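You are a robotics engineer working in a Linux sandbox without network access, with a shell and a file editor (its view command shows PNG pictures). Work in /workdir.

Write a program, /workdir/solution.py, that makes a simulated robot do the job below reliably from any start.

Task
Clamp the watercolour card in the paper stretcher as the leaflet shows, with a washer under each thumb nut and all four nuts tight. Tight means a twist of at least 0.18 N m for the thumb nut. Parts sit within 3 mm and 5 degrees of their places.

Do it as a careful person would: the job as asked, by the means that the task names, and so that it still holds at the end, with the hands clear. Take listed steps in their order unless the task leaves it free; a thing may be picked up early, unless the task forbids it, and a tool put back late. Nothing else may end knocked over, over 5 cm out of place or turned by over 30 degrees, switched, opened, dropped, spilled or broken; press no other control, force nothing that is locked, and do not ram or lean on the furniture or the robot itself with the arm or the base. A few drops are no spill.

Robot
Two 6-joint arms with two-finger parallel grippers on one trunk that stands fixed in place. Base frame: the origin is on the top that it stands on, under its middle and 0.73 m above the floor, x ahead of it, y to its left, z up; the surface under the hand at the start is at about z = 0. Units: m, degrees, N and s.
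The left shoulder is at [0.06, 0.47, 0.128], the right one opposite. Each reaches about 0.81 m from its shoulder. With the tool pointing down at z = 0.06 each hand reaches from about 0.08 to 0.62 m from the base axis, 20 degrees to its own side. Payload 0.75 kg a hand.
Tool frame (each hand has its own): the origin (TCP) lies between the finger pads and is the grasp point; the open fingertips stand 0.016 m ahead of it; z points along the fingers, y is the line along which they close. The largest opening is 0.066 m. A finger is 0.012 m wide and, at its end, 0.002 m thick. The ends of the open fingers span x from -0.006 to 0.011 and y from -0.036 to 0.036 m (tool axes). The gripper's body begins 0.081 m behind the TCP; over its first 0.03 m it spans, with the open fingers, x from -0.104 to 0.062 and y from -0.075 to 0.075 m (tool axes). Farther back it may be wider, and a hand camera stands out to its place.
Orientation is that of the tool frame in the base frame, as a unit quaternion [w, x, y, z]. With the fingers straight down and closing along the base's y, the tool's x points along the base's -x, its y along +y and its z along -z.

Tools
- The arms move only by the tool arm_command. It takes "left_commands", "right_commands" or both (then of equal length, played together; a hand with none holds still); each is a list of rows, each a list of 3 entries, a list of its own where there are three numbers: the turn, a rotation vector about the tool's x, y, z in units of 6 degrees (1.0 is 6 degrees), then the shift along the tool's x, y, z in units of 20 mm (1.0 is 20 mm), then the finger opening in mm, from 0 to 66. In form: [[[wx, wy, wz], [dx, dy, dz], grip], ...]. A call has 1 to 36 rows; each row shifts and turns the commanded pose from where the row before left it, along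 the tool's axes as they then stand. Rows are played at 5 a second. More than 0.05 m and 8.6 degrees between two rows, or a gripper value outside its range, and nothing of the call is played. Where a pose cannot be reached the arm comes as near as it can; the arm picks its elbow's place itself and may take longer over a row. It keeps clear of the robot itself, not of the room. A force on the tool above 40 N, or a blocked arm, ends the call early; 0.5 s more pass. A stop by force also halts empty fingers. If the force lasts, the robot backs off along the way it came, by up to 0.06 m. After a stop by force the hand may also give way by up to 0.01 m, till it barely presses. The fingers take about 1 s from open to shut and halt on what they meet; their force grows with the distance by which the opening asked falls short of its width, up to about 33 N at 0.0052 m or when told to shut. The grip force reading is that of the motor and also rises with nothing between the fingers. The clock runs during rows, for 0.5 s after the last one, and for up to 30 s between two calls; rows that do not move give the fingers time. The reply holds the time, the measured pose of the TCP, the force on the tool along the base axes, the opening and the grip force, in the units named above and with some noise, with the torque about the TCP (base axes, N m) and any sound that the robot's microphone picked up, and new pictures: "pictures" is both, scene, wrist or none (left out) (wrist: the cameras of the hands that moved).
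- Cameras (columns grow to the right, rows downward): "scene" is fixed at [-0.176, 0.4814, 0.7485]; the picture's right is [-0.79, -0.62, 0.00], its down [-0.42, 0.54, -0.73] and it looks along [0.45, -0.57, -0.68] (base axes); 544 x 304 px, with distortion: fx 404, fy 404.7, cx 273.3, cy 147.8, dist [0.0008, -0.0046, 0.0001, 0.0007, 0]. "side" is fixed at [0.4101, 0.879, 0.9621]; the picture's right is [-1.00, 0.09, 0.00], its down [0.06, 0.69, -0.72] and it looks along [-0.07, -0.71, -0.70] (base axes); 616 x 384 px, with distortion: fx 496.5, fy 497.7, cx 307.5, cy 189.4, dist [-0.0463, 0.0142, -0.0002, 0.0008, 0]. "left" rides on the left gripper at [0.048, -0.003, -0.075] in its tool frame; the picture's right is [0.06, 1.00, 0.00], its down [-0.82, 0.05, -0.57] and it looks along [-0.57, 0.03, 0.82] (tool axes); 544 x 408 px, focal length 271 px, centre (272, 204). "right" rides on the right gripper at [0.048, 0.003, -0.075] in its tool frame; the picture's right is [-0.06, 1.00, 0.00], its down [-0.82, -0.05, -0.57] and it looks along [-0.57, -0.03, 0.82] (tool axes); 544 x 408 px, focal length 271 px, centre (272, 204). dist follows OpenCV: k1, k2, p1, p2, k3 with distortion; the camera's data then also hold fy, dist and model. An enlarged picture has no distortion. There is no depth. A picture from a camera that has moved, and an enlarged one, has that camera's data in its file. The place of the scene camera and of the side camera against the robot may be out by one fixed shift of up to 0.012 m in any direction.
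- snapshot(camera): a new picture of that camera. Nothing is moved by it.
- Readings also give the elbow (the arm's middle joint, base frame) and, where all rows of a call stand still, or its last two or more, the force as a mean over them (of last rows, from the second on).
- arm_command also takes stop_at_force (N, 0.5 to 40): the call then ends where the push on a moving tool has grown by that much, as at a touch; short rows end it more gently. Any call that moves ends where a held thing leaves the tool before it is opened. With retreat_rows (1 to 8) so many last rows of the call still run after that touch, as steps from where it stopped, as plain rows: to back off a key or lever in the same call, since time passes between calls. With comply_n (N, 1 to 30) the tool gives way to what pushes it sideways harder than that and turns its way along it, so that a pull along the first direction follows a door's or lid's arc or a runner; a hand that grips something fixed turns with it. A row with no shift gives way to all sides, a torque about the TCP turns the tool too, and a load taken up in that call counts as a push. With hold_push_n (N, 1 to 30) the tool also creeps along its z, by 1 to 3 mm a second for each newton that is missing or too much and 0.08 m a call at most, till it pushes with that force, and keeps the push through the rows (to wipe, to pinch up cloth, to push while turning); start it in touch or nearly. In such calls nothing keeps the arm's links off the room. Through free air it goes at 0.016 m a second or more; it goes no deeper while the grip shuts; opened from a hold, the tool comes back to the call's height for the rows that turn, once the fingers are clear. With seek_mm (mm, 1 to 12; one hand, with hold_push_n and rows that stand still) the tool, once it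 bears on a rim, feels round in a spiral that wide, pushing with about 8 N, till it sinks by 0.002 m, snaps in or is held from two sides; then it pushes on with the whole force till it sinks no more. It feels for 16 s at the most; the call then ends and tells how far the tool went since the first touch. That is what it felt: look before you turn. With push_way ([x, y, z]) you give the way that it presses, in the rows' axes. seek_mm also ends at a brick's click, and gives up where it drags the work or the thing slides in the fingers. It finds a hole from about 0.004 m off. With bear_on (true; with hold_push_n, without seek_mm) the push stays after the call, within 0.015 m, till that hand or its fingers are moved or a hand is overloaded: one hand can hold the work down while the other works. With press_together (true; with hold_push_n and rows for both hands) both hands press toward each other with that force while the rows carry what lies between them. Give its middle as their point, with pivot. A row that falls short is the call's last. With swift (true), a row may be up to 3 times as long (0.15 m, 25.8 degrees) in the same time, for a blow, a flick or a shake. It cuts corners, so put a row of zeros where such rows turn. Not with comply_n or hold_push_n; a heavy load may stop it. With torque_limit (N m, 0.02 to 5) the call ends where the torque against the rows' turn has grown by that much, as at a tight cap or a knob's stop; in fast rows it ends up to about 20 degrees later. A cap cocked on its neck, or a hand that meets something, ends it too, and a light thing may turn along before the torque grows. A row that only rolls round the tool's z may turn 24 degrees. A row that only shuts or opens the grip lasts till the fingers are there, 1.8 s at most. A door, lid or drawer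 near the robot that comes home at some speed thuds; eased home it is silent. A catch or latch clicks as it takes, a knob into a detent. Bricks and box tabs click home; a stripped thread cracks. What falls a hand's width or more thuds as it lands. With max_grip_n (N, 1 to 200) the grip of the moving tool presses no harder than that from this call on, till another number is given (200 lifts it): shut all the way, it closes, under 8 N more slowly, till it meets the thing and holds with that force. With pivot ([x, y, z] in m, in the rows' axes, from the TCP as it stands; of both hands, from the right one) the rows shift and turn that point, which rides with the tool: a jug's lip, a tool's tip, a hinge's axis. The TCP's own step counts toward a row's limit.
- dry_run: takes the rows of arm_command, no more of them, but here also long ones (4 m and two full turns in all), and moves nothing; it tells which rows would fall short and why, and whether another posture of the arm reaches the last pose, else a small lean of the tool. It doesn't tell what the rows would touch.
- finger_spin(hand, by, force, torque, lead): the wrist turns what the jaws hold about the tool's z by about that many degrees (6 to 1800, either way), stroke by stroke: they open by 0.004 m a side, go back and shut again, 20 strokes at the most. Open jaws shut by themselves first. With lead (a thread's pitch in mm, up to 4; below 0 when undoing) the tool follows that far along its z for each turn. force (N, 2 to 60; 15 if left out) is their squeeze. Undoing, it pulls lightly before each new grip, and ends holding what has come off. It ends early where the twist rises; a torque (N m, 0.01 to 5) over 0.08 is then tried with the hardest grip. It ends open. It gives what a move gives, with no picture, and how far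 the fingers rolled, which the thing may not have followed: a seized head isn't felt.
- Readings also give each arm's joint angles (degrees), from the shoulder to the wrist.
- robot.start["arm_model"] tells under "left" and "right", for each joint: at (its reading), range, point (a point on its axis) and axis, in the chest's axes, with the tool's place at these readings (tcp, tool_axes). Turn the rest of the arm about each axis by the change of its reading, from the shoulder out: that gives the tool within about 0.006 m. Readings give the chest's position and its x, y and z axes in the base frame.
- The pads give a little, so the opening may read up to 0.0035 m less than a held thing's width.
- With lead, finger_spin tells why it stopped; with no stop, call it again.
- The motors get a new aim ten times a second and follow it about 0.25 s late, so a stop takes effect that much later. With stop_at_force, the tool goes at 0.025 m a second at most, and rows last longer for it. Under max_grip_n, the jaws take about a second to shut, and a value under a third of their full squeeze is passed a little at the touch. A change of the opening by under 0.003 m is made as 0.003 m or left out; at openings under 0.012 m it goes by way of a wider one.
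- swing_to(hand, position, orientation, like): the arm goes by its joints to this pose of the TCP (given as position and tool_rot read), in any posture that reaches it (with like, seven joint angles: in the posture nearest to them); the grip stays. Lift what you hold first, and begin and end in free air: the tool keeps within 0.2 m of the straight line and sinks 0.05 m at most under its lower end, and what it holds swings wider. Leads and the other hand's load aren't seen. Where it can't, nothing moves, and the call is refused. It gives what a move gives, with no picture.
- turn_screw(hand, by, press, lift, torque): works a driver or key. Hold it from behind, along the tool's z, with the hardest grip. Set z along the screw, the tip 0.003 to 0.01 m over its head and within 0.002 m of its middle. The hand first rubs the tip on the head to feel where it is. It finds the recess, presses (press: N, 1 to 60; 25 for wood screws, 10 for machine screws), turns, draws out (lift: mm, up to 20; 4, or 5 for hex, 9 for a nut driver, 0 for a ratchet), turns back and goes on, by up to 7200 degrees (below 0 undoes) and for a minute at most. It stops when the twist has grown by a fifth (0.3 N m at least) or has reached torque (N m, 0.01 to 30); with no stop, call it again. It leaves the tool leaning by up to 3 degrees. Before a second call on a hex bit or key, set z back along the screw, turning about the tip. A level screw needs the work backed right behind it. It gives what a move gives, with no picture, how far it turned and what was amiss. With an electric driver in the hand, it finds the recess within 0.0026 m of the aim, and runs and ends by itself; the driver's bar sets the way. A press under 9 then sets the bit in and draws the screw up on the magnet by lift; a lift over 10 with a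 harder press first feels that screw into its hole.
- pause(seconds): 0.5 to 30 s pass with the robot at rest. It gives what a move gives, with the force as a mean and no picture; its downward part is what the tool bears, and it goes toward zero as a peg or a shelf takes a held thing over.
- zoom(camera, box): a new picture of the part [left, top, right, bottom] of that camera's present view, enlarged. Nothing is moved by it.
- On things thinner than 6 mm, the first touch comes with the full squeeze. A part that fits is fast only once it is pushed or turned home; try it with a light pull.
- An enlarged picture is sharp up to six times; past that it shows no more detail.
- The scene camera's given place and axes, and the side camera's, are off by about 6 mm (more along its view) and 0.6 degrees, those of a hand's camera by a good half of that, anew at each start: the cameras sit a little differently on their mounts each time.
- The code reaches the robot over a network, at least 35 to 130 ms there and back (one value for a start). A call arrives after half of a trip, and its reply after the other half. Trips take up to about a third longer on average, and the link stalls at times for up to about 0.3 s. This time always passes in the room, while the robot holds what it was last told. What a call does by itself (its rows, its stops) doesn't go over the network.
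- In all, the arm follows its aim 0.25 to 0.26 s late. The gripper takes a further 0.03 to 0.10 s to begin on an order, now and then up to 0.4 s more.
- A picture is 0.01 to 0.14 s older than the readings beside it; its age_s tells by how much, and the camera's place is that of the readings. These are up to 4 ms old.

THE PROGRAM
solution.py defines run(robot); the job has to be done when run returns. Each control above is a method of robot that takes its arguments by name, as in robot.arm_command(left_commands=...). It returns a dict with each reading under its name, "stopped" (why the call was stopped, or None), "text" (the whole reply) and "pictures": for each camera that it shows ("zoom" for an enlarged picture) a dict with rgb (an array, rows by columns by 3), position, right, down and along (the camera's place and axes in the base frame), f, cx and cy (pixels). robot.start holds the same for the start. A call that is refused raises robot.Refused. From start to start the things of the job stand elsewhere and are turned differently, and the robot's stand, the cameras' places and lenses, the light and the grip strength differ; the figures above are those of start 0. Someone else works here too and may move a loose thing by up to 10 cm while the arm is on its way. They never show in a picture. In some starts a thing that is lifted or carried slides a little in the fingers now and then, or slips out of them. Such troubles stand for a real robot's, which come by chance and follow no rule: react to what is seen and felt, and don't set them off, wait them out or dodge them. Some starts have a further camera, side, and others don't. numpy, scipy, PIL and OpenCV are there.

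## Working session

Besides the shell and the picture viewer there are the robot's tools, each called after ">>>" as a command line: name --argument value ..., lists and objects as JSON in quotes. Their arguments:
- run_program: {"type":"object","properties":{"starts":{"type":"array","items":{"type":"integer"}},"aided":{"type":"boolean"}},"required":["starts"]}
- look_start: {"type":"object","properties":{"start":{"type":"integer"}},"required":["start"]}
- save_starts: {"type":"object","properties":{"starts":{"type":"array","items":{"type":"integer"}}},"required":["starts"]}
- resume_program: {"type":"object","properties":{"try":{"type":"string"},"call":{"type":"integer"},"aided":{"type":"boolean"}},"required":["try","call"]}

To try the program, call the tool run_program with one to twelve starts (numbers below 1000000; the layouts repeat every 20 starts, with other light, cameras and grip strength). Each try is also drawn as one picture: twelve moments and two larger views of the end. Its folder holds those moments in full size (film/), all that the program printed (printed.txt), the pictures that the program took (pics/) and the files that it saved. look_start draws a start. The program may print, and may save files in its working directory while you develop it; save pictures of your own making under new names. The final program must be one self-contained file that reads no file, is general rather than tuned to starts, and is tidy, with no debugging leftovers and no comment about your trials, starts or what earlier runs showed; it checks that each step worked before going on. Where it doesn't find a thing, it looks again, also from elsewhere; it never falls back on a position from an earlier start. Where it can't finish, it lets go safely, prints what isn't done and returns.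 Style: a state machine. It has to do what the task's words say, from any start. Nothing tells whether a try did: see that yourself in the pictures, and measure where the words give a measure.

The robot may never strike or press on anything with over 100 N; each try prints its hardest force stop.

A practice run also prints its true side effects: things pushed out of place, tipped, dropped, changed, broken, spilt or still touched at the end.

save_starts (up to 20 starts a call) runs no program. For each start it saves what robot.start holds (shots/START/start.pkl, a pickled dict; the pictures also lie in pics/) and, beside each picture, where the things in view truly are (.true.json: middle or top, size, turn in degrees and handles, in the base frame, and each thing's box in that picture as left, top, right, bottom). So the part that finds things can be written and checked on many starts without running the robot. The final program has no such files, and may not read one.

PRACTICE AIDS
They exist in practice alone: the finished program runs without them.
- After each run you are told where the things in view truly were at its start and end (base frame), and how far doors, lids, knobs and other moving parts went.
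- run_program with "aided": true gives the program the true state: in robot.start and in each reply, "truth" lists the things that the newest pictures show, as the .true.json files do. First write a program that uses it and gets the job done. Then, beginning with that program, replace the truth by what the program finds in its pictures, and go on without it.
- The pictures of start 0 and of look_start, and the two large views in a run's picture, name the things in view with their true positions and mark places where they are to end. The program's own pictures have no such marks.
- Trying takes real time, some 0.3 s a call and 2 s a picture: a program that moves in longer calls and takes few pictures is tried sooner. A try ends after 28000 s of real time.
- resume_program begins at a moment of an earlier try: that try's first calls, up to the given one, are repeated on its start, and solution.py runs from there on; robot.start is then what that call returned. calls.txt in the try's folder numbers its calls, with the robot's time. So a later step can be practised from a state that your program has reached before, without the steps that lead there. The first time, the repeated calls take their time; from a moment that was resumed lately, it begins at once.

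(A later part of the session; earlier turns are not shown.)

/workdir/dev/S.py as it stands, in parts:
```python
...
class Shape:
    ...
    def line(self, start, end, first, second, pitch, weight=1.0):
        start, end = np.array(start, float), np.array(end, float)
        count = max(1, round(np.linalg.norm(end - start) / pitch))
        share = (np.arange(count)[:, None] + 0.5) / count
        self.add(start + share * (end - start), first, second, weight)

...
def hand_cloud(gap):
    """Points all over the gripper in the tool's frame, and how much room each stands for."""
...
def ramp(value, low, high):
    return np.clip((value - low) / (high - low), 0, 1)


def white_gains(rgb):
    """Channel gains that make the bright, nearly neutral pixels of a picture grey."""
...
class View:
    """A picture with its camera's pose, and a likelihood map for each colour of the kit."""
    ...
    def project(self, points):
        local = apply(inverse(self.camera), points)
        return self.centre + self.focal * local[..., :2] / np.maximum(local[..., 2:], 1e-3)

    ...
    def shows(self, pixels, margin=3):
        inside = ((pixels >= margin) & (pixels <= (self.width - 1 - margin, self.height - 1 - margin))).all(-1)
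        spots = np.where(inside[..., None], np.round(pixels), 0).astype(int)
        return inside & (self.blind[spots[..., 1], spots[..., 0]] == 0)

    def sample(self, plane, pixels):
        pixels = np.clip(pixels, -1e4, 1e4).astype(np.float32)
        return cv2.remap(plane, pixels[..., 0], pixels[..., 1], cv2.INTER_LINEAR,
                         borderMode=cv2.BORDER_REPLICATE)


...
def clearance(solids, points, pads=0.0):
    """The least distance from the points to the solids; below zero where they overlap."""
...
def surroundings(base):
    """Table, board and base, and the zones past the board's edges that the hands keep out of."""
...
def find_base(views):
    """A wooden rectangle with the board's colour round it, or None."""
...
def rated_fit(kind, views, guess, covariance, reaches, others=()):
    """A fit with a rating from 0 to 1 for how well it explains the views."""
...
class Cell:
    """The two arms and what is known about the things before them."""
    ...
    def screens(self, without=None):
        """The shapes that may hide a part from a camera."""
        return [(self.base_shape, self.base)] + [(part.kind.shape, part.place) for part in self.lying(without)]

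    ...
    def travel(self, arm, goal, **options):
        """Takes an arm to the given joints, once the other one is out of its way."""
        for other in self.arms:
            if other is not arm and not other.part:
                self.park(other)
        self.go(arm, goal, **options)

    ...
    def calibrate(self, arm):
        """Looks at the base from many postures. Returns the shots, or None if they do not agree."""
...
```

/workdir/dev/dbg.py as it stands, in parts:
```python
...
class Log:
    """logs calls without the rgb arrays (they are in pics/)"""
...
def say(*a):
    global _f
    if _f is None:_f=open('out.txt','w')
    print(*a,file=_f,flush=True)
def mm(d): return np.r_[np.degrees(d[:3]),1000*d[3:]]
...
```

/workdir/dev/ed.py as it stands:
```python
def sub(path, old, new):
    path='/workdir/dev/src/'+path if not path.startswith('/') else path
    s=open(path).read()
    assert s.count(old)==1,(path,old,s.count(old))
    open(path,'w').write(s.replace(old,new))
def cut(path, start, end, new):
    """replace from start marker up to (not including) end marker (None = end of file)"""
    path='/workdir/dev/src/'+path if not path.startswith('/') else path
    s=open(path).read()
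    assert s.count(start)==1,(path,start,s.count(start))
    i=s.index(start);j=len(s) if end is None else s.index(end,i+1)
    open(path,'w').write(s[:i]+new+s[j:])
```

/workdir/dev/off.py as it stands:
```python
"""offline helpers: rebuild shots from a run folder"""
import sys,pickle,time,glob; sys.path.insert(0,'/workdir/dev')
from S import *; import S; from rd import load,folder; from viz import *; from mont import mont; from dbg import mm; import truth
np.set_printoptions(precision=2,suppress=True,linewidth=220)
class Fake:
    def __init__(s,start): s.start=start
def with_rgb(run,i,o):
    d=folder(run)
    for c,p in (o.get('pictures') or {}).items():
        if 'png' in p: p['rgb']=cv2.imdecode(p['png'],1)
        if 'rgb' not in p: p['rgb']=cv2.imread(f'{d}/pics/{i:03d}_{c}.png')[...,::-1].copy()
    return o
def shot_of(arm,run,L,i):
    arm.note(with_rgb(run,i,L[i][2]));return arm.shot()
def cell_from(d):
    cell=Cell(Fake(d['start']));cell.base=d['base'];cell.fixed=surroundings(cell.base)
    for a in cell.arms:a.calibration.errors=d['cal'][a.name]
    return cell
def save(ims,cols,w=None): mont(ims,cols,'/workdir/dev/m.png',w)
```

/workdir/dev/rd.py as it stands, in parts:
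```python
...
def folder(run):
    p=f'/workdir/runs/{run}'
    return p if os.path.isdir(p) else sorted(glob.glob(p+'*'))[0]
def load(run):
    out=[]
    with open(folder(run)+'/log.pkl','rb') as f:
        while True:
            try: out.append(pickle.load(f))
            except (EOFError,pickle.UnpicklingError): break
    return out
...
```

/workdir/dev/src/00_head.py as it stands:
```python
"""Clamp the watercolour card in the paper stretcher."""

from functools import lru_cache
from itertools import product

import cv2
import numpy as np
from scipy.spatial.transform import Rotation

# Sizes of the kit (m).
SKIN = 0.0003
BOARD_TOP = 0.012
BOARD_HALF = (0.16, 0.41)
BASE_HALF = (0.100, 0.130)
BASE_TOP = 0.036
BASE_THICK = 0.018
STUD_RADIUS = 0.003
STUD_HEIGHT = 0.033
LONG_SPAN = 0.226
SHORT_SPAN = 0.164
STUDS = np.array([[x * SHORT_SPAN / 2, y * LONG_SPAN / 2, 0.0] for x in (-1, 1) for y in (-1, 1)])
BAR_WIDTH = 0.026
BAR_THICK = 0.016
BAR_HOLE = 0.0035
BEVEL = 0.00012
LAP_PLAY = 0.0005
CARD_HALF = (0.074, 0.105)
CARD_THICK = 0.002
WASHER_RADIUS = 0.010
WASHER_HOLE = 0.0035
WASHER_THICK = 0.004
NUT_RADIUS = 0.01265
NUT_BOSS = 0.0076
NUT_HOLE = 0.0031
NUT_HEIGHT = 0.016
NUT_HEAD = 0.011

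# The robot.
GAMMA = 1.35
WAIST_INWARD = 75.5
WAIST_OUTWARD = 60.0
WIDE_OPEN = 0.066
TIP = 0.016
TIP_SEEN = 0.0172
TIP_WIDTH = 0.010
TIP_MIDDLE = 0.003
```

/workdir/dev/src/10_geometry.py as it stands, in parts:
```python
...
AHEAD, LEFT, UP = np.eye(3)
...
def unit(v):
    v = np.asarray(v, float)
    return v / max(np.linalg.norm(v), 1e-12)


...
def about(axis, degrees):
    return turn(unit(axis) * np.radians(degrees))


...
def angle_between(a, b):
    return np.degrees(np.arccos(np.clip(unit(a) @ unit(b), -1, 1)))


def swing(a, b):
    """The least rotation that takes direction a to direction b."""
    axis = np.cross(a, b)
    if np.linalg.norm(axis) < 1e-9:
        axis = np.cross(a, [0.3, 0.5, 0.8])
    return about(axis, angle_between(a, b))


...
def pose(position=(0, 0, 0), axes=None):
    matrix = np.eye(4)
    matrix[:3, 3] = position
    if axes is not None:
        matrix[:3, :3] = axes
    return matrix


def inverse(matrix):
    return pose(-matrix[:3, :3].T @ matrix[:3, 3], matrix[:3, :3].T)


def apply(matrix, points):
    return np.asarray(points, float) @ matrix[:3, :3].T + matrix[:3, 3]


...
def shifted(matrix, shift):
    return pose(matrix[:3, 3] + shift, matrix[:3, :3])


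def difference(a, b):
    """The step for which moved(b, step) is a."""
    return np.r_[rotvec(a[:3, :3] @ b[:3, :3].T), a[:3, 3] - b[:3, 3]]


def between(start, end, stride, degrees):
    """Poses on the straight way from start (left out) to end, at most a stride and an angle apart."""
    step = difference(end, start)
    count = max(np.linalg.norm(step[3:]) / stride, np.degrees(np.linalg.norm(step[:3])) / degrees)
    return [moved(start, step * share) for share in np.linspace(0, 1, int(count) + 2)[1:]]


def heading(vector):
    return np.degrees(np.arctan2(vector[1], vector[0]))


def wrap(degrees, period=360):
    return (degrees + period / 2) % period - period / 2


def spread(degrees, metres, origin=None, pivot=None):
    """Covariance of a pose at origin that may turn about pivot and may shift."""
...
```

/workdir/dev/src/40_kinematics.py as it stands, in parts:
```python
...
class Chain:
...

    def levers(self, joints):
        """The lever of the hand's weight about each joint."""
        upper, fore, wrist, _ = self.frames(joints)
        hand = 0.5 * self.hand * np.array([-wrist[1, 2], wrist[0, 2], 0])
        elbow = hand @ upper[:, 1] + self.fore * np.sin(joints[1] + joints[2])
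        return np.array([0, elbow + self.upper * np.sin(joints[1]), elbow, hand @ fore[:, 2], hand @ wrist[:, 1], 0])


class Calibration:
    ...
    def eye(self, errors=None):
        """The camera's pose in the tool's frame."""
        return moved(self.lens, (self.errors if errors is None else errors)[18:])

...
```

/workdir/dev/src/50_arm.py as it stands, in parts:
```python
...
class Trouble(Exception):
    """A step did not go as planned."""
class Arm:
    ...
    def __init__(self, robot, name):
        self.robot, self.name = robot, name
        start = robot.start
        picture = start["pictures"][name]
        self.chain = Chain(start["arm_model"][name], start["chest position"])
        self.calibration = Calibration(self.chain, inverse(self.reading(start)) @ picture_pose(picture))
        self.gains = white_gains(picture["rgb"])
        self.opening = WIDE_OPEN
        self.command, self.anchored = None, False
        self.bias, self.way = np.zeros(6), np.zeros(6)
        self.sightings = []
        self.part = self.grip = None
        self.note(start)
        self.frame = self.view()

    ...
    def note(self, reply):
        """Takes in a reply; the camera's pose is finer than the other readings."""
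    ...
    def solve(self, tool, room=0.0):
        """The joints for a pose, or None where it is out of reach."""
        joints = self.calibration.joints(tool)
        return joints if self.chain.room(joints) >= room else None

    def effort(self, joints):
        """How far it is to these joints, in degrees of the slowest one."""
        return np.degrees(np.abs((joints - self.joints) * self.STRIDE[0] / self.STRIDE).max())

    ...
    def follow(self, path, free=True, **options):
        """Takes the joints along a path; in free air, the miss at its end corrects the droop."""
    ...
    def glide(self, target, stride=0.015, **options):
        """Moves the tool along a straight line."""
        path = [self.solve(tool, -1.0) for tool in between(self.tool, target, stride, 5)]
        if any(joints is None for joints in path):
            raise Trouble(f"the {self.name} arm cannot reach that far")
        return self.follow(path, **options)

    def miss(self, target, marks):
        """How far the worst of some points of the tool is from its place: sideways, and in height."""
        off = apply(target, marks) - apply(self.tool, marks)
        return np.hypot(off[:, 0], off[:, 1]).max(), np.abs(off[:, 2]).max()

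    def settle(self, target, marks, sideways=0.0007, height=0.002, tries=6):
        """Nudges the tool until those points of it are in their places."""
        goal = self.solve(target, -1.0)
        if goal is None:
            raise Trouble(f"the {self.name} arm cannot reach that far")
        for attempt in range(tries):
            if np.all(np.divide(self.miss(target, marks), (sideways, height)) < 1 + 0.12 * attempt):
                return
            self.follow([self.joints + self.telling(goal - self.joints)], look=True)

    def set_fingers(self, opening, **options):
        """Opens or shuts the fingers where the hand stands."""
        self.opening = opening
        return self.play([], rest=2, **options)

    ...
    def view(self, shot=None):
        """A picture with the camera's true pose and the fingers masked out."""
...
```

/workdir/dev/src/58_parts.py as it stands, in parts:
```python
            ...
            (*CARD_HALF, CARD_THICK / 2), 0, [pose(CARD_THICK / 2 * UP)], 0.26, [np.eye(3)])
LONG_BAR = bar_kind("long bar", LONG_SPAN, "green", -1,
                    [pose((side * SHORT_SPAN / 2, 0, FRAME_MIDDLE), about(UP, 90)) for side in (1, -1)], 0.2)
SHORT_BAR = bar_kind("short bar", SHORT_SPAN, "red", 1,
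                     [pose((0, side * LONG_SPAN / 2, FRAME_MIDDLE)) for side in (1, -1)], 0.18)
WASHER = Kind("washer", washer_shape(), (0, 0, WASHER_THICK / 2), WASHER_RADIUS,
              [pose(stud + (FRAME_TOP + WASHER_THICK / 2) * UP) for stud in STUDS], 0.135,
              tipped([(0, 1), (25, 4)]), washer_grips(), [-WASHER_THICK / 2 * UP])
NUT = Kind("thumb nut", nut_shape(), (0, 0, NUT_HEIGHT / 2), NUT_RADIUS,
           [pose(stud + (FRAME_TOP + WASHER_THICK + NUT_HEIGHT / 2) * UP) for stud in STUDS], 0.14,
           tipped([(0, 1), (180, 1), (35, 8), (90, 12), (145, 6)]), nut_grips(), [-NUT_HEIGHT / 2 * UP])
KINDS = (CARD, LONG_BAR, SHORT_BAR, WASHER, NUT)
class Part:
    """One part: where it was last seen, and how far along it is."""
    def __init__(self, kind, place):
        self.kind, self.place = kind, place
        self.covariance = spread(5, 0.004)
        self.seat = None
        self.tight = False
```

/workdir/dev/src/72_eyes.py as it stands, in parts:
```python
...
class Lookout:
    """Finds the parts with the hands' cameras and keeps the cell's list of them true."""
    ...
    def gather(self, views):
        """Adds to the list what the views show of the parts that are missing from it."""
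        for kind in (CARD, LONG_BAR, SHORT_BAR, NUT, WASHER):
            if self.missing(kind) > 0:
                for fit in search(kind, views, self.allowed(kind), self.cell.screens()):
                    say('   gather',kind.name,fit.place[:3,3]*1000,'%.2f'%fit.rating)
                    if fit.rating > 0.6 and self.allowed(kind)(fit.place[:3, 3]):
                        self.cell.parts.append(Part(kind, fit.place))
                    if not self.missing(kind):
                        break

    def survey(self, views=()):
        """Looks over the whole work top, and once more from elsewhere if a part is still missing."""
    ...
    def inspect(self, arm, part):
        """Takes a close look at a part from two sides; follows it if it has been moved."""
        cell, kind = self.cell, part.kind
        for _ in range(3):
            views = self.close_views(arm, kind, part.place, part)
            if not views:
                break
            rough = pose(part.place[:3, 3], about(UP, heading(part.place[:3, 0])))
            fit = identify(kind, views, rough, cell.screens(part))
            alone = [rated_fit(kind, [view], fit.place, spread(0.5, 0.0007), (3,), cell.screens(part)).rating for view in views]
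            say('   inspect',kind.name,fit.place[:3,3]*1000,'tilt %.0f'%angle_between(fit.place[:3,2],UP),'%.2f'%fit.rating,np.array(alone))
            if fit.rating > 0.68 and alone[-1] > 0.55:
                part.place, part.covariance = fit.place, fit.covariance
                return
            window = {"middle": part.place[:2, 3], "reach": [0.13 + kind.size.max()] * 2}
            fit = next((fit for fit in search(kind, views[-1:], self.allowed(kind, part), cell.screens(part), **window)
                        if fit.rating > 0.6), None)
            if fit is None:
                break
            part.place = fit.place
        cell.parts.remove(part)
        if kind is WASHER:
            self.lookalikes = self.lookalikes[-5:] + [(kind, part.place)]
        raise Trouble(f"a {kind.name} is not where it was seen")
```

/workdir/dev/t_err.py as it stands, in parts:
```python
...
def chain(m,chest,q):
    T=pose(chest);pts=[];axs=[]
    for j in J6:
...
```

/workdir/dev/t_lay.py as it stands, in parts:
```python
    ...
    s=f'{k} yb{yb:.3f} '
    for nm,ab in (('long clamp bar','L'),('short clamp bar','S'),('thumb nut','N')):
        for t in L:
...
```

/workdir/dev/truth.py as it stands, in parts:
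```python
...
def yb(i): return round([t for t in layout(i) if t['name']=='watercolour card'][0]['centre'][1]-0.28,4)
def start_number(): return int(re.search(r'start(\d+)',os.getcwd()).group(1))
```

```bash
cd /workdir && cat > dev/src/75_plan.py <<'E'
# ---------------------------------------------------------------- choosing arms and grips

def way_out(tool):
    """The steepest way up that runs along the pads."""
    return unit(UP - tool[2, 1] * tool[:3, 1])


def tidied(kind, place):
    """A measured pose without the slight lean that is only noise; round parts get a level y axis."""
    axis = place[:3, 2] * (np.sign(place[2, 2]) if kind is WASHER else 1)
    level = {WASHER: 14, NUT: 7}.get(kind, 2.5)
    for upright in (UP, -UP):
        axis = upright if angle_between(axis, upright) < level else axis
    if not kind.radius:
        return pose(place[:3, 3], swing(place[:3, 2], axis) @ place[:3, :3])
    return pose(place[:3, 3], about(UP, heading(axis)) @ about(LEFT, angle_between(axis, UP)))


class Move:
    """One arm takes a part in one grip, and brings it to a place: a seat, if it has an index."""

    def __init__(self, cost, arm, grip, twin, goal, seat=None):
        self.cost, self.arm, self.grip, self.twin, self.goal, self.seat = cost, arm, grip, twin, goal, seat


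class Planner:
    """Finds the least awkward way to get a part to a free seat, or to a place on the way there."""

    def __init__(self, cell):
        self.cell = cell

    def hold(self, arm, kind, place, grip, width, solids, rise=0.035):
        """The cost and the twin of the best pose in which an arm has a part at a place; cost inf if none."""
        options, back = [], inverse(grip)
        for twin in kind.twins:
            tool = place @ twin @ back
            if tool[2, 2] < -0.6:
                joints = arm.solve(tool, 1)
                if joints is not None:
                    options.append((arm.chain.strain(joints) + 0.1 * angle_between(tool[:3, 2], -UP)
                                    + 20 * abs(tool[2, 1]), twin, tool))
        best = (np.inf, None)
        points, pads = hand_cloud(round(width + FINGER_ROOM, 3))
        for cost, twin, tool in sorted(options, key=lambda option: option[0]):
            above = arm.solve(shifted(tool, rise * way_out(tool)), 0) if cost < best[0] else None
            if above is not None:
                room = min(clearance(solids, apply(shifted(tool, height * way_out(tool)), points), pads)
                           for height in (0.002 * (kind is WASHER), 0.015))
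                if room > 0:
                    cost += 0.5 * arm.chain.strain(above) + 12 * ramp(room, 0.005, 0)
                    best = min(best, (cost, twin), key=lambda option: option[0])
        return best

    def free_seats(self, kind):
        taken = [part.seat for part in self.cell.parts if part.kind is kind]
        return [index for index in range(len(kind.seats)) if index not in taken]

    def let_go_at(self, kind, seat):
        """Where a part is released on its seat: a washer drops the last bit, a nut sits on its stud's tip."""
        return shifted(self.cell.base @ kind.seats[seat], {WASHER: 0.003, NUT: 0.006}.get(kind, 0) * UP)

    def carry(self, part, start, goals, grips, limit=np.inf):
        """The best move from start to one of the goals, given as (cost, place, seat); or None."""
        kind, solids, best = part.kind, self.cell.solids(part), None
        for grip, arm in product(sorted(grips, key=lambda grip: grip.cost), self.cell.arms):
            if grip.cost > limit:
                break
            taking, twin = self.hold(arm, kind, start, grip.place, grip.width, solids)
            for cost, goal, seat in goals:
                cost += grip.cost + taking
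                if cost < limit:
                    cost += self.hold(arm, kind, goal, grip.place, grip.width, solids)[0]
                    if cost < limit:
                        best, limit = Move(cost, arm, grip, twin, goal, seat), cost
        return best

    def direct(self, part, start):
        """The best move from start right to a free seat. A nut has to be held nearly along its axis."""
        kind = part.kind
        grips = [grip for grip in kind.grips if kind is not NUT or grip.place[2, 2] < -0.97]
        goals = [(0, self.let_go_at(kind, seat), seat) for seat in self.free_seats(kind)]
        return self.carry(part, start, goals, grips)


E
cat > dev/src/80_hands.py <<'E'
# ---------------------------------------------------------------- taking and placing

class Handler:
    """The moves of one hand with one part."""

    HOVER = 0.03

    def __init__(self, cell, planner):
        self.cell, self.planner = cell, planner

    def marks(self, arm):
        return apply(arm.grip, arm.part.kind.mouths)

    def check_place(self, arm, part):
        """Makes sure from the hand's newest picture that a part is still there, and corrects its place."""
        fit = rated_fit(part.kind, [arm.view()], part.place, spread(0.7, [0.002, 0.002, 0.001]), (8, 5, 3),
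                        self.cell.screens(part))
        say('   check', part.kind.name, '%.2f' % fit.rating, mm(difference(fit.place, part.place)))
        if fit.rating < 0.5:
            raise Trouble(f"the {part.kind.name} has been moved")
        part.place = shifted(part.place, fit.place[:3, 3] - part.place[:3, 3])

    def check_grip(self, arm):
        """Measures how the held part sits in the fingers."""
        kind, tool = arm.part.kind, arm.tool
        play = spread((3, 10, 3) if kind.radius else (2, 3, 1), (0.003, 0.0005, 0.003), arm.grip[:3, 3], TIP * UP)
        axes = np.kron(np.eye(2), tool[:3, :3])
        fit = rated_fit(kind, [arm.view()], tool @ arm.grip, axes @ play @ axes.T, (14, 8, 4, 3))
        say('   grip', kind.name, '%.2f %.2f' % (fit.rating, fit.support), mm(difference(inverse(tool) @ fit.place, arm.grip)), 'gap %.1f' % (1000 * arm.gap))
        if fit.rating < 0.45:
            raise Trouble(f"the {kind.name} is not where it should be in the fingers")
        arm.grip = inverse(tool) @ fit.place

    def take(self, part, move):
        cell, arm, grip = self.cell, move.arm, move.grip

        def grasp():
            return part.place @ move.twin @ inverse(grip.place)

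        way = way_out(grasp())
        arm.opening = grip.width + FINGER_ROOM
        cell.travel(arm, arm.reach(shifted(grasp(), self.HOVER * way)), look=True, rest=2)
        self.check_place(arm, part)
        tips = np.array([TIP * UP])
        arm.glide(shifted(grasp(), 0.012 * way), look=True)
        arm.settle(shifted(grasp(), 0.012 * way), tips, 0.0012)
        self.check_place(arm, part)
        arm.glide(grasp(), free=False, look=True)
        say('   at grasp', mm(difference(arm.tool, grasp())), arm.force)
        arm.settle(grasp(), tips, 0.002, 0.0012, tries=3)
        say('   settled', mm(difference(arm.tool, grasp())), arm.force)
        held = inverse(arm.tool) @ part.place @ move.twin
        arm.set_fingers(0.0)
        say('   shut gap %.1f' % (1000 * arm.gap))
        if not -0.005 < arm.gap - grip.width < 0.003:
            raise Trouble(f"the fingers missed the {part.kind.name}")
        arm.part, arm.grip = part, pose(held[:3, 3] * (1, 0, 1), grip.place[:3, :3])
        arm.width = grip.width
        arm.glide(shifted(arm.tool, self.HOVER * way), look=True, rest=2)
        self.check_grip(arm)

    def bring(self, arm, goal, rise):
        """Takes the held part to some height over a place. Returns that place, turned as suits the arm."""
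        part = arm.part
        _, twin = self.planner.hold(arm, part.kind, goal, arm.grip, arm.width, self.cell.fixed[:1], rise)
        if twin is None:
            raise Trouble(f"the {part.kind.name} cannot be put there as it is held")
        self.cell.travel(arm, arm.reach(shifted(goal @ twin, rise * UP) @ inverse(arm.grip)), look=True, rest=2)
        self.check_grip(arm)
        return goal @ twin

    def thread_on(self, arm, seat):
        """Lowers the held part over its studs. Returns its seat, turned as it is held."""
        kind = arm.part.kind
        goal = self.cell.base @ kind.seats[seat]
        tips = STUD_HEIGHT - apply(kind.seats[seat], kind.mouths)[0, 2]
        goal = self.bring(arm, goal, tips + 0.015)

        def tool(height):
            return shifted(goal, (tips + height) * UP) @ inverse(arm.grip)

        for attempt in range(6):
            arm.glide(tool(0.004), look=True)
            arm.settle(tool(0.004), self.marks(arm), 0.0006)
            say('   over', mm(difference(arm.tool, tool(0.004))), arm.force)
            arm.glide(tool(-0.007), stride=0.004, free=False, look=True)
            say('   down', mm(difference(arm.tool, tool(-0.007))), arm.force)
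            self.check_grip(arm)
            heights = apply(arm.tool, self.marks(arm))[:, 2] - self.cell.base[2, 3] - STUD_HEIGHT
            say('   heights', heights * 1000)
            if heights.max() < -0.0025 or kind is NUT:
                return goal
        raise Trouble(f"the {kind.name} does not go onto its stud")

    def release(self, arm, rise=0.035):
        part = arm.part
        part.place = arm.tool @ arm.grip
        arm.part = None
        arm.set_fingers(arm.width + FINGER_ROOM)
        arm.glide(shifted(arm.tool, rise * way_out(arm.tool)), look=True)


E
cat > /tmp/e2.py <<'E'
import sys; sys.path.insert(0,'/workdir/dev')
from ed import *
sub('00_head.py','TIP_MIDDLE = 0.003\n','TIP_MIDDLE = 0.003\nFINGER_ROOM = 0.012\n')
sub('40_kinematics.py','    def levers(self','''    def strain(self, joints):
        """How awkward a posture is: a nearly straight elbow, a joint near its limit, a twisted wrist."""
        _, _, elbow, twist, _, roll = np.degrees(joints)
        return 0.4 * max(0, 45 - elbow) + 0.6 * max(0, 10 - self.room(joints)) + 0.03 * abs(twist) + 0.02 * abs(roll)

    def levers(self''')
sub('50_arm.py','    def effort(self','''    def reach(self, tool):
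        joints = self.solve(tool, -1.0)
        if joints is None:
            raise Trouble(f"the {self.name} arm cannot reach that far")
        return joints

    def effort(self''')
cut('50_arm.py','        path = [self.solve(tool, -1.0) for tool in between','    def miss(','''        return self.follow([self.reach(tool) for tool in between(self.tool, target, stride, 5)], **options)

''')
cut('50_arm.py','        goal = self.solve(target, -1.0)','        for attempt in range(tries)','''        goal = self.reach(target)
''')
sub('50_arm.py','self.part = self.grip = None','self.part = self.grip = self.width = None')
sub('72_eyes.py','part.place, part.covariance = fit.place, fit.covariance','part.place = tidied(kind, fit.place)')
sub('72_eyes.py','''                    say('   gather',kind.name,fit.place[:3,3]*1000,'%.2f'%fit.rating)\n''','')
sub('72_eyes.py','Part(kind, fit.place)','Part(kind, tidied(kind, fit.place))')
sub('58_parts.py','        self.covariance = spread(5, 0.004)\n','')
E
python3 /tmp/e2.py
cat > dev/xlib.py <<'E'
import sys; sys.path.insert(0,'/workdir/dev')
from dbg import *
import truth,os,traceback
NAME={'card':'watercolour card','long bar':'long clamp bar','short bar':'short clamp bar','washer':'washer','thumb nut':'thumb nut'}
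def dump(cell,tag,**more):
    d=dict(base=cell.base,start=START[0],n=cell.robot.n,more=more,
      parts=[(p.kind.name,{k:v for k,v in vars(p).items() if k!='kind'}) for p in cell.parts],
      arms={a.name:dict(errors=a.calibration.errors,cov=a.calibration.covariance,part=cell.parts.index(a.part) if a.part else None,
         **{k:getattr(a,k) for k in('opening','command','anchored','bias','way','sightings','grip','width','joints')}) for a in cell.arms})
    pickle.dump(d,open(f'ck_{tag}.pkl','wb'));say('CHECKPOINT',tag,'call',cell.robot.n)
START=[None]
def restore(robot,path):
    d=pickle.load(open(path,'rb'));now=robot.start;robot.start=START[0]=d['start'];cell=Cell(robot);robot.n=d['n']
    cell.base=d['base'];cell.fixed=surroundings(cell.base)
    for n,v in d['parts']:
        p=Part([k for k in KINDS if k.name==n][0],v['place']);vars(p).update(v);cell.parts.append(p)
    for a in cell.arms:
        s=dict(d['arms'][a.name]);a.calibration.errors=s.pop('errors');a.calibration.covariance=s.pop('cov');i=s.pop('part')
        a.note(now);vars(a).update(s);a.part=None if i is None else cell.parts[i]
    return cell,d['more']
def prepare(robot):
    cell=Cell(robot);st=START[0]=robot.start
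    fixed=[View(st['pictures'][c],white_gains(st['pictures'][c]['rgb'])) for c in('scene','side') if c in st['pictures']]
    cell.base=find_base(fixed+[a.view() for a in cell.arms]);cell.fixed=surroundings(cell.base)
    views=[]
    for a in cell.arms:
        shots=cell.calibrate(a);say(a.name,shots is not None,max(a.calibration.miss(s) for s in a.sightings))
        views+=[a.view(s) for s in shots or []]
    Lookout(cell).survey(views);dump(cell,'survey')
    return cell
def report(cell,arm,kind,place,tag=''):
    W=cell.base@inverse(pose([0.36,truth.yb(truth.start_number()),BASE_TOP]))
    T=[t for t in arm.reply.get('truth') or [] if t['name']==NAME[kind.name]]
    if not T: return say('   TRUE',tag,'unseen')
    q=apply(inverse(W),place[:3,3]);t=min(T,key=lambda t:np.linalg.norm(q-t['centre']))
    say('   TRUE',tag,kind.name,'est-true',1000*(q-t['centre']),'yaw %.1f/%.1f'%(wrap(heading(W[:3,:3].T@place[:3,0]),180),wrap(t['yaw'],180)),'tilt %.1f/%s'%(angle_between(place[:3,2],UP),t['tilt']),t['centre'],'call',cell.robot.n)
E
cat > dev/x6.py <<'E'
def run(robot):
    robot=Log(robot);cell=prepare(robot);eyes=Lookout(cell);planner=Planner(cell);hands=Handler(cell,planner)
    for kind in (LONG_BAR,SHORT_BAR,WASHER):
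        for part in sorted([p for p in cell.parts if p.kind is kind],key=lambda p:abs(p.place[1,3])):
            say('==',kind.name,part.place[:3,3]*1000,robot.n)
            try:
                eyes.inspect(cell.left if part.place[1,3]>0 else cell.right,part)
                t0=time.time();move=planner.direct(part,part.place)
                if move is None: say('no move');continue
                arm=move.arm;say('   plan',arm.name,'cost %.1f'%move.cost,'seat',move.seat,move.grip.place[:3,3]*1000,'pitch %.0f'%angle_between(move.grip.place[:3,2],-UP),time.time()-t0)
                hands.take(part,move);report(cell,arm,kind,arm.tool@arm.grip,'lifted')
                goal=hands.thread_on(arm,move.seat);report(cell,arm,kind,arm.tool@arm.grip,'on')
                arm.glide(shifted(goal,(0.003*(kind is WASHER))*UP)@inverse(arm.grip),stride=0.008,free=False,look=True)
                say('   seated',mm(difference(arm.tool@arm.grip,goal)),arm.force);report(cell,arm,kind,arm.tool@arm.grip,'seated')
                hands.release(arm);part.seat=move.seat;part.place=goal;report(cell,arm,kind,goal,'released')
            except Trouble as e:
                say('TROUBLE',e,robot.n);return
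        dump(cell,kind.name.split()[0])
E
python3 dev/build.py dev/xlib.py dev/x6.py
```

```text
(no output)
```

>>> run_program --starts '[3,6]' --aided true

```text
start 3: the program ran to its end; ended at 197 s after 75 calls; force stops 0; side effects: ps long0 is still touched; picture: runs/014_start3/film.png
truly, at the start (base frame, m): watercolour card middle [0.42, 0.222, 0.041], turned -90.0 degrees; long clamp bar middle [0.36, -0.243, 0.02], turned 0.0 degrees; short clamp bar middle [0.36, -0.363, 0.02], turned 0.0 degrees; long clamp bar middle [0.36, -0.303, 0.02], turned 0.0 degrees; short clamp bar middle [0.354, -0.438, 0.02], turned 6.0 degrees; washer middle [0.3, 0.307, 0.022], turned -90.0 degrees; washer middle [0.3, 0.25, 0.022], turned -90.0 degrees; washer middle [0.3, 0.193, 0.022], turned -90.0 degrees; washer middle [0.3, 0.136, 0.022], turned -90.0 degrees; thumb nut middle [0.171, 0.274, 0.008], turned 37.0 degrees; thumb nut middle [0.221, -0.026, 0.02], turned -147.0 degrees; thumb nut middle [0.149, 0.168, 0.008], turned -117.0 degrees; thumb nut middle [0.468, 0.103, 0.02], turned 119.0 degrees; stretcher base middle [0.36, -0.058, 0.041], turned -90.0 degrees; stretcher parts board middle [0.36, -0.058, 0.02], turned -90.0 degrees; brush handle middle [0.33, 0.417, 0.053], turned -90.0 degrees
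truly, at the end (base frame, m): watercolour card middle [0.42, 0.222, 0.041], turned -90.0 degrees; long clamp bar middle [0.279, -0.006, 0.074], turned 90.0 degrees; short clamp bar middle [0.36, -0.363, 0.02], turned 0.0 degrees; long clamp bar middle [0.36, -0.303, 0.02], turned 0.0 degrees; short clamp bar middle [0.354, -0.438, 0.02], turned 6.0 degrees; washer middle [0.3, 0.307, 0.022], turned -90.0 degrees; washer middle [0.3, 0.25, 0.022], turned -90.0 degrees; washer middle [0.3, 0.193, 0.022], turned -90.0 degrees; washer middle [0.3, 0.136, 0.022], turned -90.0 degrees; thumb nut middle [0.171, 0.274, 0.008], turned 37.0 degrees; thumb nut middle [0.221, -0.026, 0.02], turned -147.0 degrees; thumb nut middle [0.149, 0.168, 0.008], turned -117.0 degrees; thumb nut middle [0.468, 0.103, 0.02], turned 119.0 degrees; stretcher base middle [0.36, -0.058, 0.041], turned -90.0 degrees; stretcher parts board middle [0.36, -0.058, 0.02], turned -90.0 degrees; brush handle middle [0.33, 0.417, 0.053], turned -90.0 degrees

start 6: the program ran to its end; ended at 178 s after 45 calls; force stops 0; side effects: none; picture: runs/014_start6/film.png
truly, at the start (base frame, m): watercolour card middle [0.42, 0.222, 0.041], turned -90.0 degrees; long clamp bar middle [0.36, -0.243, 0.02], turned 0.0 degrees; short clamp bar middle [0.303, -0.356, 0.02], turned 6.0 degrees; long clamp bar middle [0.31, -0.295, 0.02], turned -177.0 degrees; short clamp bar middle [0.382, -0.466, 0.02], turned -161.0 degrees; washer middle [0.3, 0.307, 0.022], turned -90.0 degrees; washer middle [0.3, 0.25, 0.022], turned -90.0 degrees; washer middle [0.3, 0.193, 0.022], turned -90.0 degrees; washer middle [0.3, 0.136, 0.022], turned -90.0 degrees; thumb nut middle [0.141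, 0.158, 0.008], turned 87.0 degrees; thumb nut middle [0.513, 0.103, 0.02], turned -143.0 degrees; thumb nut middle [0.176, 0.241, 0.008], turned 35.0 degrees; thumb nut middle [0.208, -0.076, 0.02], turned 141.0 degrees; stretcher base middle [0.36, -0.058, 0.041], turned -90.0 degrees; stretcher parts board middle [0.36, -0.058, 0.02], turned -90.0 degrees; brush handle middle [0.33, 0.417, 0.053], turned -90.0 degrees
truly, at the end (base frame, m): watercolour card middle [0.42, 0.222, 0.041], turned -90.0 degrees; long clamp bar middle [0.359, -0.241, 0.02], turned 0.0 degrees; short clamp bar middle [0.303, -0.356, 0.02], turned 6.0 degrees; long clamp bar middle [0.31, -0.295, 0.02], turned -177.0 degrees; short clamp bar middle [0.382, -0.466, 0.02], turned -161.0 degrees; washer middle [0.3, 0.307, 0.022], turned -90.0 degrees; washer middle [0.3, 0.25, 0.022], turned -90.0 degrees; washer middle [0.3, 0.193, 0.022], turned -90.0 degrees; washer middle [0.3, 0.136, 0.022], turned -90.0 degrees; thumb nut middle [0.141, 0.158, 0.008], turned 87.0 degrees; thumb nut middle [0.513, 0.103, 0.02], turned -143.0 degrees; thumb nut middle [0.176, 0.241, 0.008], turned 35.0 degrees; thumb nut middle [0.208, -0.076, 0.02], turned 141.0 degrees; stretcher base middle [0.36, -0.058, 0.041], turned -90.0 degrees; brush handle middle [0.33, 0.417, 0.053], turned -90.0 degrees; stretcher parts board middle [0.36, -0.058, 0.02], turned -90.0 degrees
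```

```bash
cd /workdir && cat runs/014_start3/out.txt | cut -c1-170
```

```text
left True 0.9684808041879115
right True 0.6630418154603667
CHECKPOINT survey call 38
== long bar [ 364.67 -251.1    20.17] 38
   inspect long bar [ 364.4  -251.7    20.02] tilt 1 0.95 [0.94 0.97]
   plan right cost 9.1 seat 1 [ 3.   0.  10.5] pitch 0 0.14780354499816895
   check long bar 0.79 [-0.06 -0.51  0.52  0.25  2.52 -0.44]
   check long bar 0.78 [ 0.07 -0.46  0.46 -0.23  0.11 -0.6 ]
   at grasp [ 0.06 -0.43 -0.09 -0.11 -0.26 -0.42] [-0.2 -0.2  4. ]
   settled [ 0.06 -0.43 -0.09 -0.11 -0.26 -0.42] [-0.2 -0.2  4. ]
   shut gap 25.4
   grip long bar 0.79 0.63 [ 0.34 -0.07 -0.3  -0.98  0.15 -0.46] gap 25.4
   TRUE lifted long bar est-true [-53.62  -1.27  -0.07] yaw 0.0/0.0 tilt 0.7/0 [0.414, -0.238, 0.05] call 46
   grip long bar 0.84 0.73 [-0.36 -0.39 -0.13 -0.89  0.05 -0.37] gap 25.4
   over [ 0.1  -0.17  0.06  0.36 -0.03 -0.45] [-0.1  0.6  1. ]
   down [ 0.66 -0.32  0.19  0.32  1.    2.7 ] [-0.7  1.4  2.3]
   grip long bar 0.85 0.74 [ 0.2  -1.85  0.37 -0.7  -0.   -0.27] gap 25.4
   heights [-8.97  0.91]
   over [-0.08 -0.13 -0.32 -0.46 -0.06  0.32] [ 2.2  3.5 -2.4]
   down [ 0.4  -0.31 -0.22 -0.32  1.89  1.5 ] [-1.  -0.9  2.1]
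   grip long bar 0.82 0.68 [-0.34 -3.    0.26 -0.44 -0.08 -0.07] gap 25.4
   heights [-12.13   1.25]
   over [-0.02  0.   -0.06  0.28 -0.02 -0.57] [-1.8 -7.7 -1.5]
   down [ 0.5  -0.2  -0.05  1.03  2.19  1.5 ] [1.4 0.1 2.7]
   grip long bar 0.81 0.67 [-0.49 -2.78  0.03 -1.33 -0.03 -0.03] gap 25.4
   heights [-12.03   0.88]
   over [-0.04 -0.05  0.08  0.03  0.6  -1.83] [ 3.   8.4 -0.9]
   down [ 0.46 -0.12  0.08  0.49  0.29  1.27] [0.7 1.7 2.4]
   grip long bar 0.82 0.67 [-0.17 -2.57 -0.34  0.4   0.11 -0.37] gap 25.4
   heights [-11.25   0.66]
   over [-0.14 -0.11 -0.07 -0.02 -0.46 -0.7 ] [-2.6 -7.5 -1.2]
   down [ 0.5  -0.36 -0.05  0.12  0.64  1.57] [ 1.6 -0.6  2.2]
   grip long bar 0.83 0.69 [-0.12 -2.39  0.01  2.25 -0.    0.46] gap 25.4
   heights [-11.19   0.22]
   over [ 0.14 -0.01  0.08  0.26 -0.36  0.87] [-2.9 -5.7 -1.3]
   down [ 0.4  -0.35  0.01  1.58  0.42  1.94] [ 0.1 -0.4  2.5]
   grip long bar 0.84 0.72 [ 0.25 -2.01  0.05  6.85  0.02  1.56] gap 25.4
   heights [-9.86 -0.33]
TROUBLE the long bar does not go onto its stud 75
```

```bash
cd /workdir && cat runs/014_start6/out.txt | cut -c1-170; cat runs/014_start3/printed.txt | tail; cat > dev/t_tr.py <<'E'
from off import *
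run=sys.argv[1];name=sys.argv[2];L=load(run);last=None
for i,(n,k,o) in enumerate(L):
    T=[(t['centre'],t['yaw'],t['tilt']) for t in o.get('truth') or [] if name in t['name']]
    if T and T!=last: print(i,o['time_s'],T,o['right_position'],o['left_position']);last=T
E
cd dev; python3 t_tr.py 014_start3 long | cut -c1-200 | head -30
```

```text
left True 0.8982537474722369
right True 2.517136770581173
CHECKPOINT survey call 37
== long bar [ 357.38 -238.69   20.41] 37
   inspect long bar [ 357.48 -239.34   20.36] tilt 1 0.96 [0.94 0.97]
   plan right cost 8.6 seat 1 [ 3.   0.  10.5] pitch 0 0.18253588676452637
   check long bar 0.96 [-0.06 -0.23  0.04 -0.16  0.24 -0.52]
   check long bar 0.94 [ 0.04 -0.37  0.03 -0.15 -0.14 -0.49]
   at grasp [-0.12 -0.28  0.1   0.58  0.57  0.96] [1.2 0.4 2.2]
   settled [-0.12 -0.28  0.1   0.58  0.57  0.96] [1.2 0.4 2.2]
   shut gap 25.3
   grip long bar 0.35 0.00 [-0.  0.  0.  0.  0.  0.] gap 0.0
TROUBLE the long bar is not where it should be in the fingers 45
0 0.0 [([0.36, -0.243, 0.02], 0.0, 0), ([0.36, -0.303, 0.02], 0.0, 0)] [0.2865, -0.0233, 0.2272] [0.3027, 0.1827, 0.2527]
41 153.3 [([0.414, -0.24, 0.02], 0.0, 0), ([0.36, -0.303, 0.02], 0.0, 0)] [0.3634, -0.2401, 0.0607] [0.2986, 0.4308, 0.2409]
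45 157.8 [([0.414, -0.239, 0.02], 0.0, 0), ([0.36, -0.303, 0.02], 0.0, 0)] [0.3619, -0.2368, 0.0282] [0.2985, 0.4309, 0.2409]
46 159.4 [([0.414, -0.238, 0.05], 0.0, 0), ([0.36, -0.303, 0.02], 0.0, 0)] [0.3618, -0.2354, 0.0583] [0.2985, 0.431, 0.2409]
47 165.7 [([0.278, -0.005, 0.089], 90.0, 1), ([0.36, -0.303, 0.02], 0.0, 0)] [0.2746, -0.0515, 0.0978] [0.2983, 0.431, 0.2409]
48 166.8 [([0.278, -0.007, 0.08], 90.0, 1), ([0.36, -0.303, 0.02], 0.0, 0)] [0.2742, -0.0527, 0.0882] [0.2983, 0.431, 0.2409]
49 167.8 [([0.277, -0.006, 0.082], 90.0, 1), ([0.36, -0.303, 0.02], 0.0, 0)] [0.2731, -0.052, 0.0902] [0.2983, 0.431, 0.2409]
50 168.8 [([0.278, -0.006, 0.08], 90.0, 1), ([0.36, -0.303, 0.02], 0.0, 0)] [0.2742, -0.0521, 0.0881] [0.2983, 0.431, 0.241]
51 170.2 [([0.278, -0.005, 0.075], 90.0, 2), ([0.36, -0.303, 0.02], 0.0, 0)] [0.2743, -0.0516, 0.0805] [0.2983, 0.4311, 0.241]
52 171.2 [([0.278, -0.008, 0.081], 90.0, 0), ([0.36, -0.303, 0.02], 0.0, 0)] [0.2739, -0.0539, 0.0882] [0.2982, 0.4311, 0.241]
53 172.3 [([0.278, -0.007, 0.081], 90.0, 0), ([0.36, -0.303, 0.02], 0.0, 0)] [0.2745, -0.053, 0.0883] [0.2982, 0.4311, 0.241]
54 173.3 [([0.278, -0.007, 0.081], 90.0, 1), ([0.36, -0.303, 0.02], 0.0, 0)] [0.2743, -0.0522, 0.0881] [0.2982, 0.4311, 0.241]
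55 174.3 [([0.277, -0.007, 0.081], 90.0, 0), ([0.36, -0.303, 0.02], 0.0, 0)] [0.2724, -0.0527, 0.0881] [0.2982, 0.4311, 0.241]
56 175.3 [([0.279, -0.009, 0.081], 90.0, 1), ([0.36, -0.303, 0.02], 0.0, 0)] [0.2754, -0.0543, 0.0883] [0.2982, 0.4311, 0.241]
57 176.3 [([0.278, -0.008, 0.081], 90.0, 1), ([0.36, -0.303, 0.02], 0.0, 0)] [0.2745, -0.0533, 0.0882] [0.2982, 0.4311, 0.241]
58 177.3 [([0.278, -0.007, 0.081], 90.0, 0), ([0.36, -0.303, 0.02], 0.0, 0)] [0.2735, -0.0527, 0.0881] [0.2982, 0.4312, 0.241]
59 178.7 [([0.278, -0.006, 0.074], 89.0, 3), ([0.36, -0.303, 0.02], 0.0, 0)] [0.2738, -0.051, 0.0787] [0.2982, 0.4312, 0.241]
60 179.8 [([0.278, -0.008, 0.08], 90.0, 0), ([0.36, -0.303, 0.02], 0.0, 0)] [0.2739, -0.0528, 0.0871] [0.2982, 0.4312, 0.2411]
61 181.2 [([0.279, -0.006, 0.074], 90.0, 3), ([0.36, -0.303, 0.02], 0.0, 0)] [0.2746, -0.0508, 0.0782] [0.2982, 0.4312, 0.2411]
62 182.2 [([0.278, -0.008, 0.082], 90.0, 0), ([0.36, -0.303, 0.02], 0.0, 0)] [0.2731, -0.0521, 0.0881] [0.2982, 0.4312, 0.2411]
63 183.2 [([0.278, -0.008, 0.081], 90.0, 0), ([0.36, -0.303, 0.02], 0.0, 0)] [0.274, -0.0523, 0.0877] [0.2982, 0.4312, 0.2411]
64 184.3 [([0.278, -0.009, 0.079], 90.0, 0), ([0.36, -0.303, 0.02], 0.0, 0)] [0.2734, -0.053, 0.0856] [0.2982, 0.4312, 0.2411]
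65 185.9 [([0.278, -0.009, 0.074], 90.0, 3), ([0.36, -0.303, 0.02], 0.0, 0)] [0.2738, -0.0536, 0.0781] [0.2982, 0.4312, 0.2411]
66 186.9 [([0.278, -0.01, 0.081], 90.0, 1), ([0.36, -0.303, 0.02], 0.0, 0)] [0.2738, -0.0539, 0.0868] [0.2981, 0.4313, 0.2411]
67 188.0 [([0.278, -0.01, 0.08], 90.0, 1), ([0.36, -0.303, 0.02], 0.0, 0)] [0.2735, -0.0537, 0.0863] [0.2981, 0.4313, 0.2411]
68 189.5 [([0.278, -0.009, 0.074], 90.0, 3), ([0.36, -0.303, 0.02], 0.0, 0)] [0.2733, -0.0524, 0.0778] [0.2981, 0.4313, 0.2411]
69 190.6 [([0.276, -0.007, 0.082], 90.0, 1), ([0.36, -0.303, 0.02], 0.0, 0)] [0.272, -0.0503, 0.0869] [0.2981, 0.4313, 0.2412]
70 191.6 [([0.279, -0.006, 0.081], 90.0, 1), ([0.36, -0.303, 0.02], 0.0, 0)] [0.2742, -0.0501, 0.0862] [0.2981, 0.4313, 0.2412]
71 192.6 [([0.278, -0.009, 0.08], 90.0, 1), ([0.36, -0.303, 0.02], 0.0, 0)] [0.2731, -0.0522, 0.0857] [0.2981, 0.4313, 0.2412]
72 193.6 [([0.278, -0.006, 0.081], 90.0, 1), ([0.36, -0.303, 0.02], 0.0, 0)] [0.2735, -0.0499, 0.0857] [0.2981, 0.4313, 0.2412]
```

View /workdir/runs/014_start3/film.png

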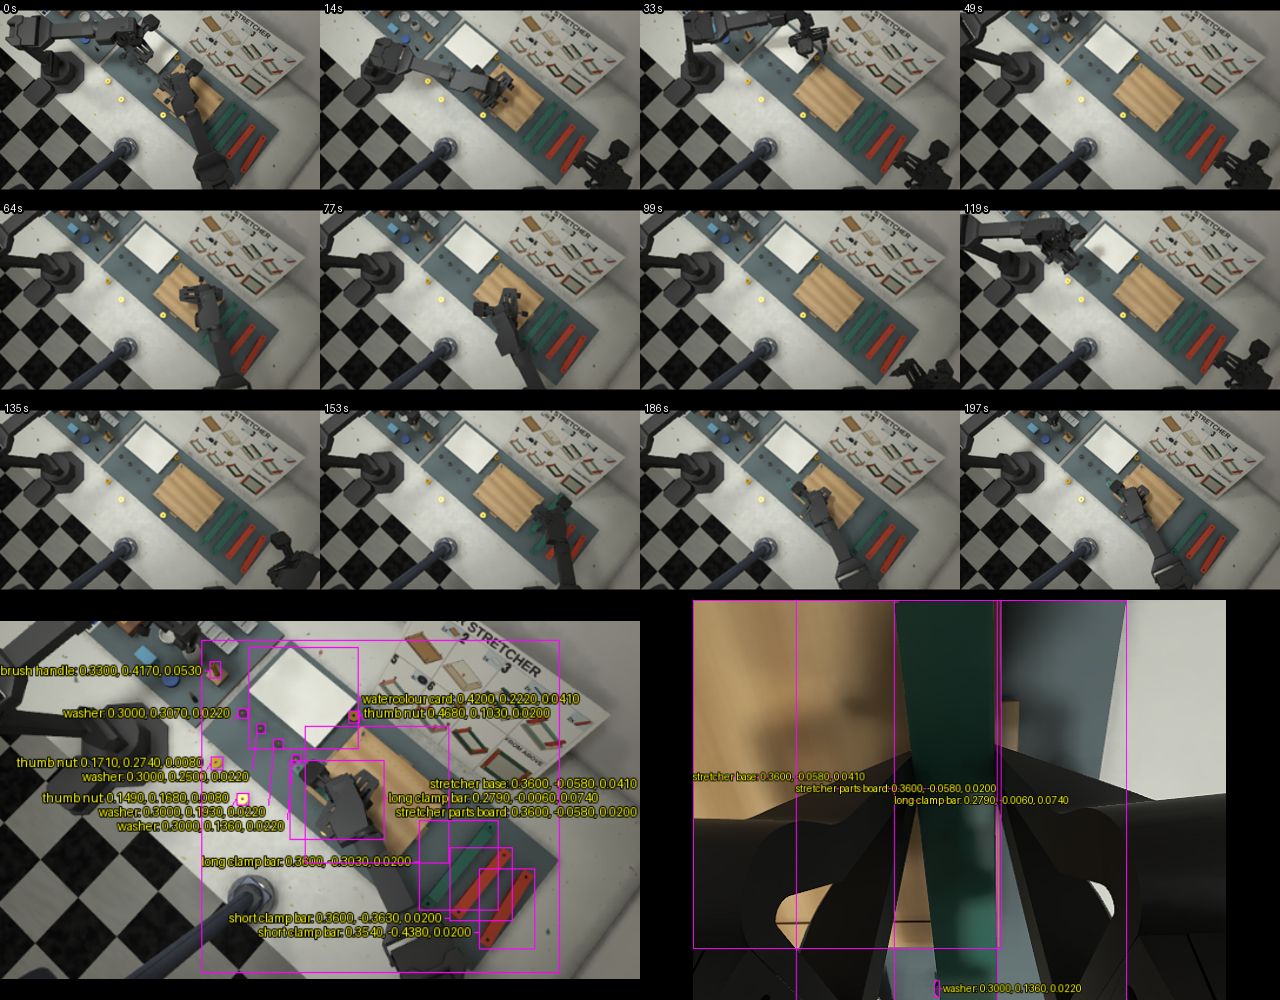

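```bash
cd /workdir/dev && cat >> off.py <<'E'
def cell_ck(run,tag='survey'):
    d=pickle.load(open(folder(run)+f'/ck_{tag}.pkl','rb'));cell=Cell(Fake(d['start']));cell.base=d['base'];cell.fixed=surroundings(cell.base)
    for a in cell.arms:a.calibration.errors=d['arms'][a.name]['errors'];a.calibration.covariance=d['arms'][a.name]['cov'];a.sightings=d['arms'][a.name]['sightings']
    for n,v in d['parts']:
        p=Part([k for k in KINDS if k.name==n][0],v['place']);vars(p).update(v);cell.parts.append(p)
    return cell
def view_at(cell,run,L,i):
    o=L[i][2];c=[c for c in (o.get('pictures') or {}) if c in('left','right')]
    if not c: return None,None
    a=getattr(cell,c[0]);return a,a.view(shot_of(a,run,L,i))
def ortho(view,base,z,x0,x1,y0,y1,res):
    xs=np.arange(x1,x0,-res);ys=np.arange(y1,y0,-res)
    P=apply(base,np.stack([*np.meshgrid(xs,ys,indexing='ij'),np.full((len(xs),len(ys)),z-BASE_TOP)],-1))
    px=view.project(P);im=np.ascontiguousarray(np.clip(view.sample(view.image,px),0,255)[...,::-1].astype(np.uint8))*view.shows(px)[...,None].astype(np.uint8)
    for v in np.arange(np.ceil(x0/.05)*.05,x1,.05): cv2.line(im,(0,int((x1-v)/res)),(8,int((x1-v)/res)),(0,0,255),1);cv2.putText(im,'%.0f'%(v*1000),(10,int((x1-v)/res)+4),0,.35,(0,0,255),1)
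    for v in np.arange(np.ceil(y0/.05)*.05,y1,.05): cv2.line(im,(int((y1-v)/res),0),(int((y1-v)/res),8),(0,0,255),1);cv2.putText(im,'%.0f'%(v*1000),(int((y1-v)/res)-10,20),0,.35,(0,0,255),1)
    return im
E
cat > t_fix.py <<'E'
from off import *
run='014_start3';L=load(run);cell=cell_ck(run)
ims=[]
for i in (2,6,9,16,20,23):
    a,v=view_at(cell,run,L,i)
    if v: ims.append(ortho(v,cell.base,0.018,-0.18,0.18,-0.2,0.42,0.001))
save(ims,2)
E
python3 t_fix.py
```

```text
(no output)
```

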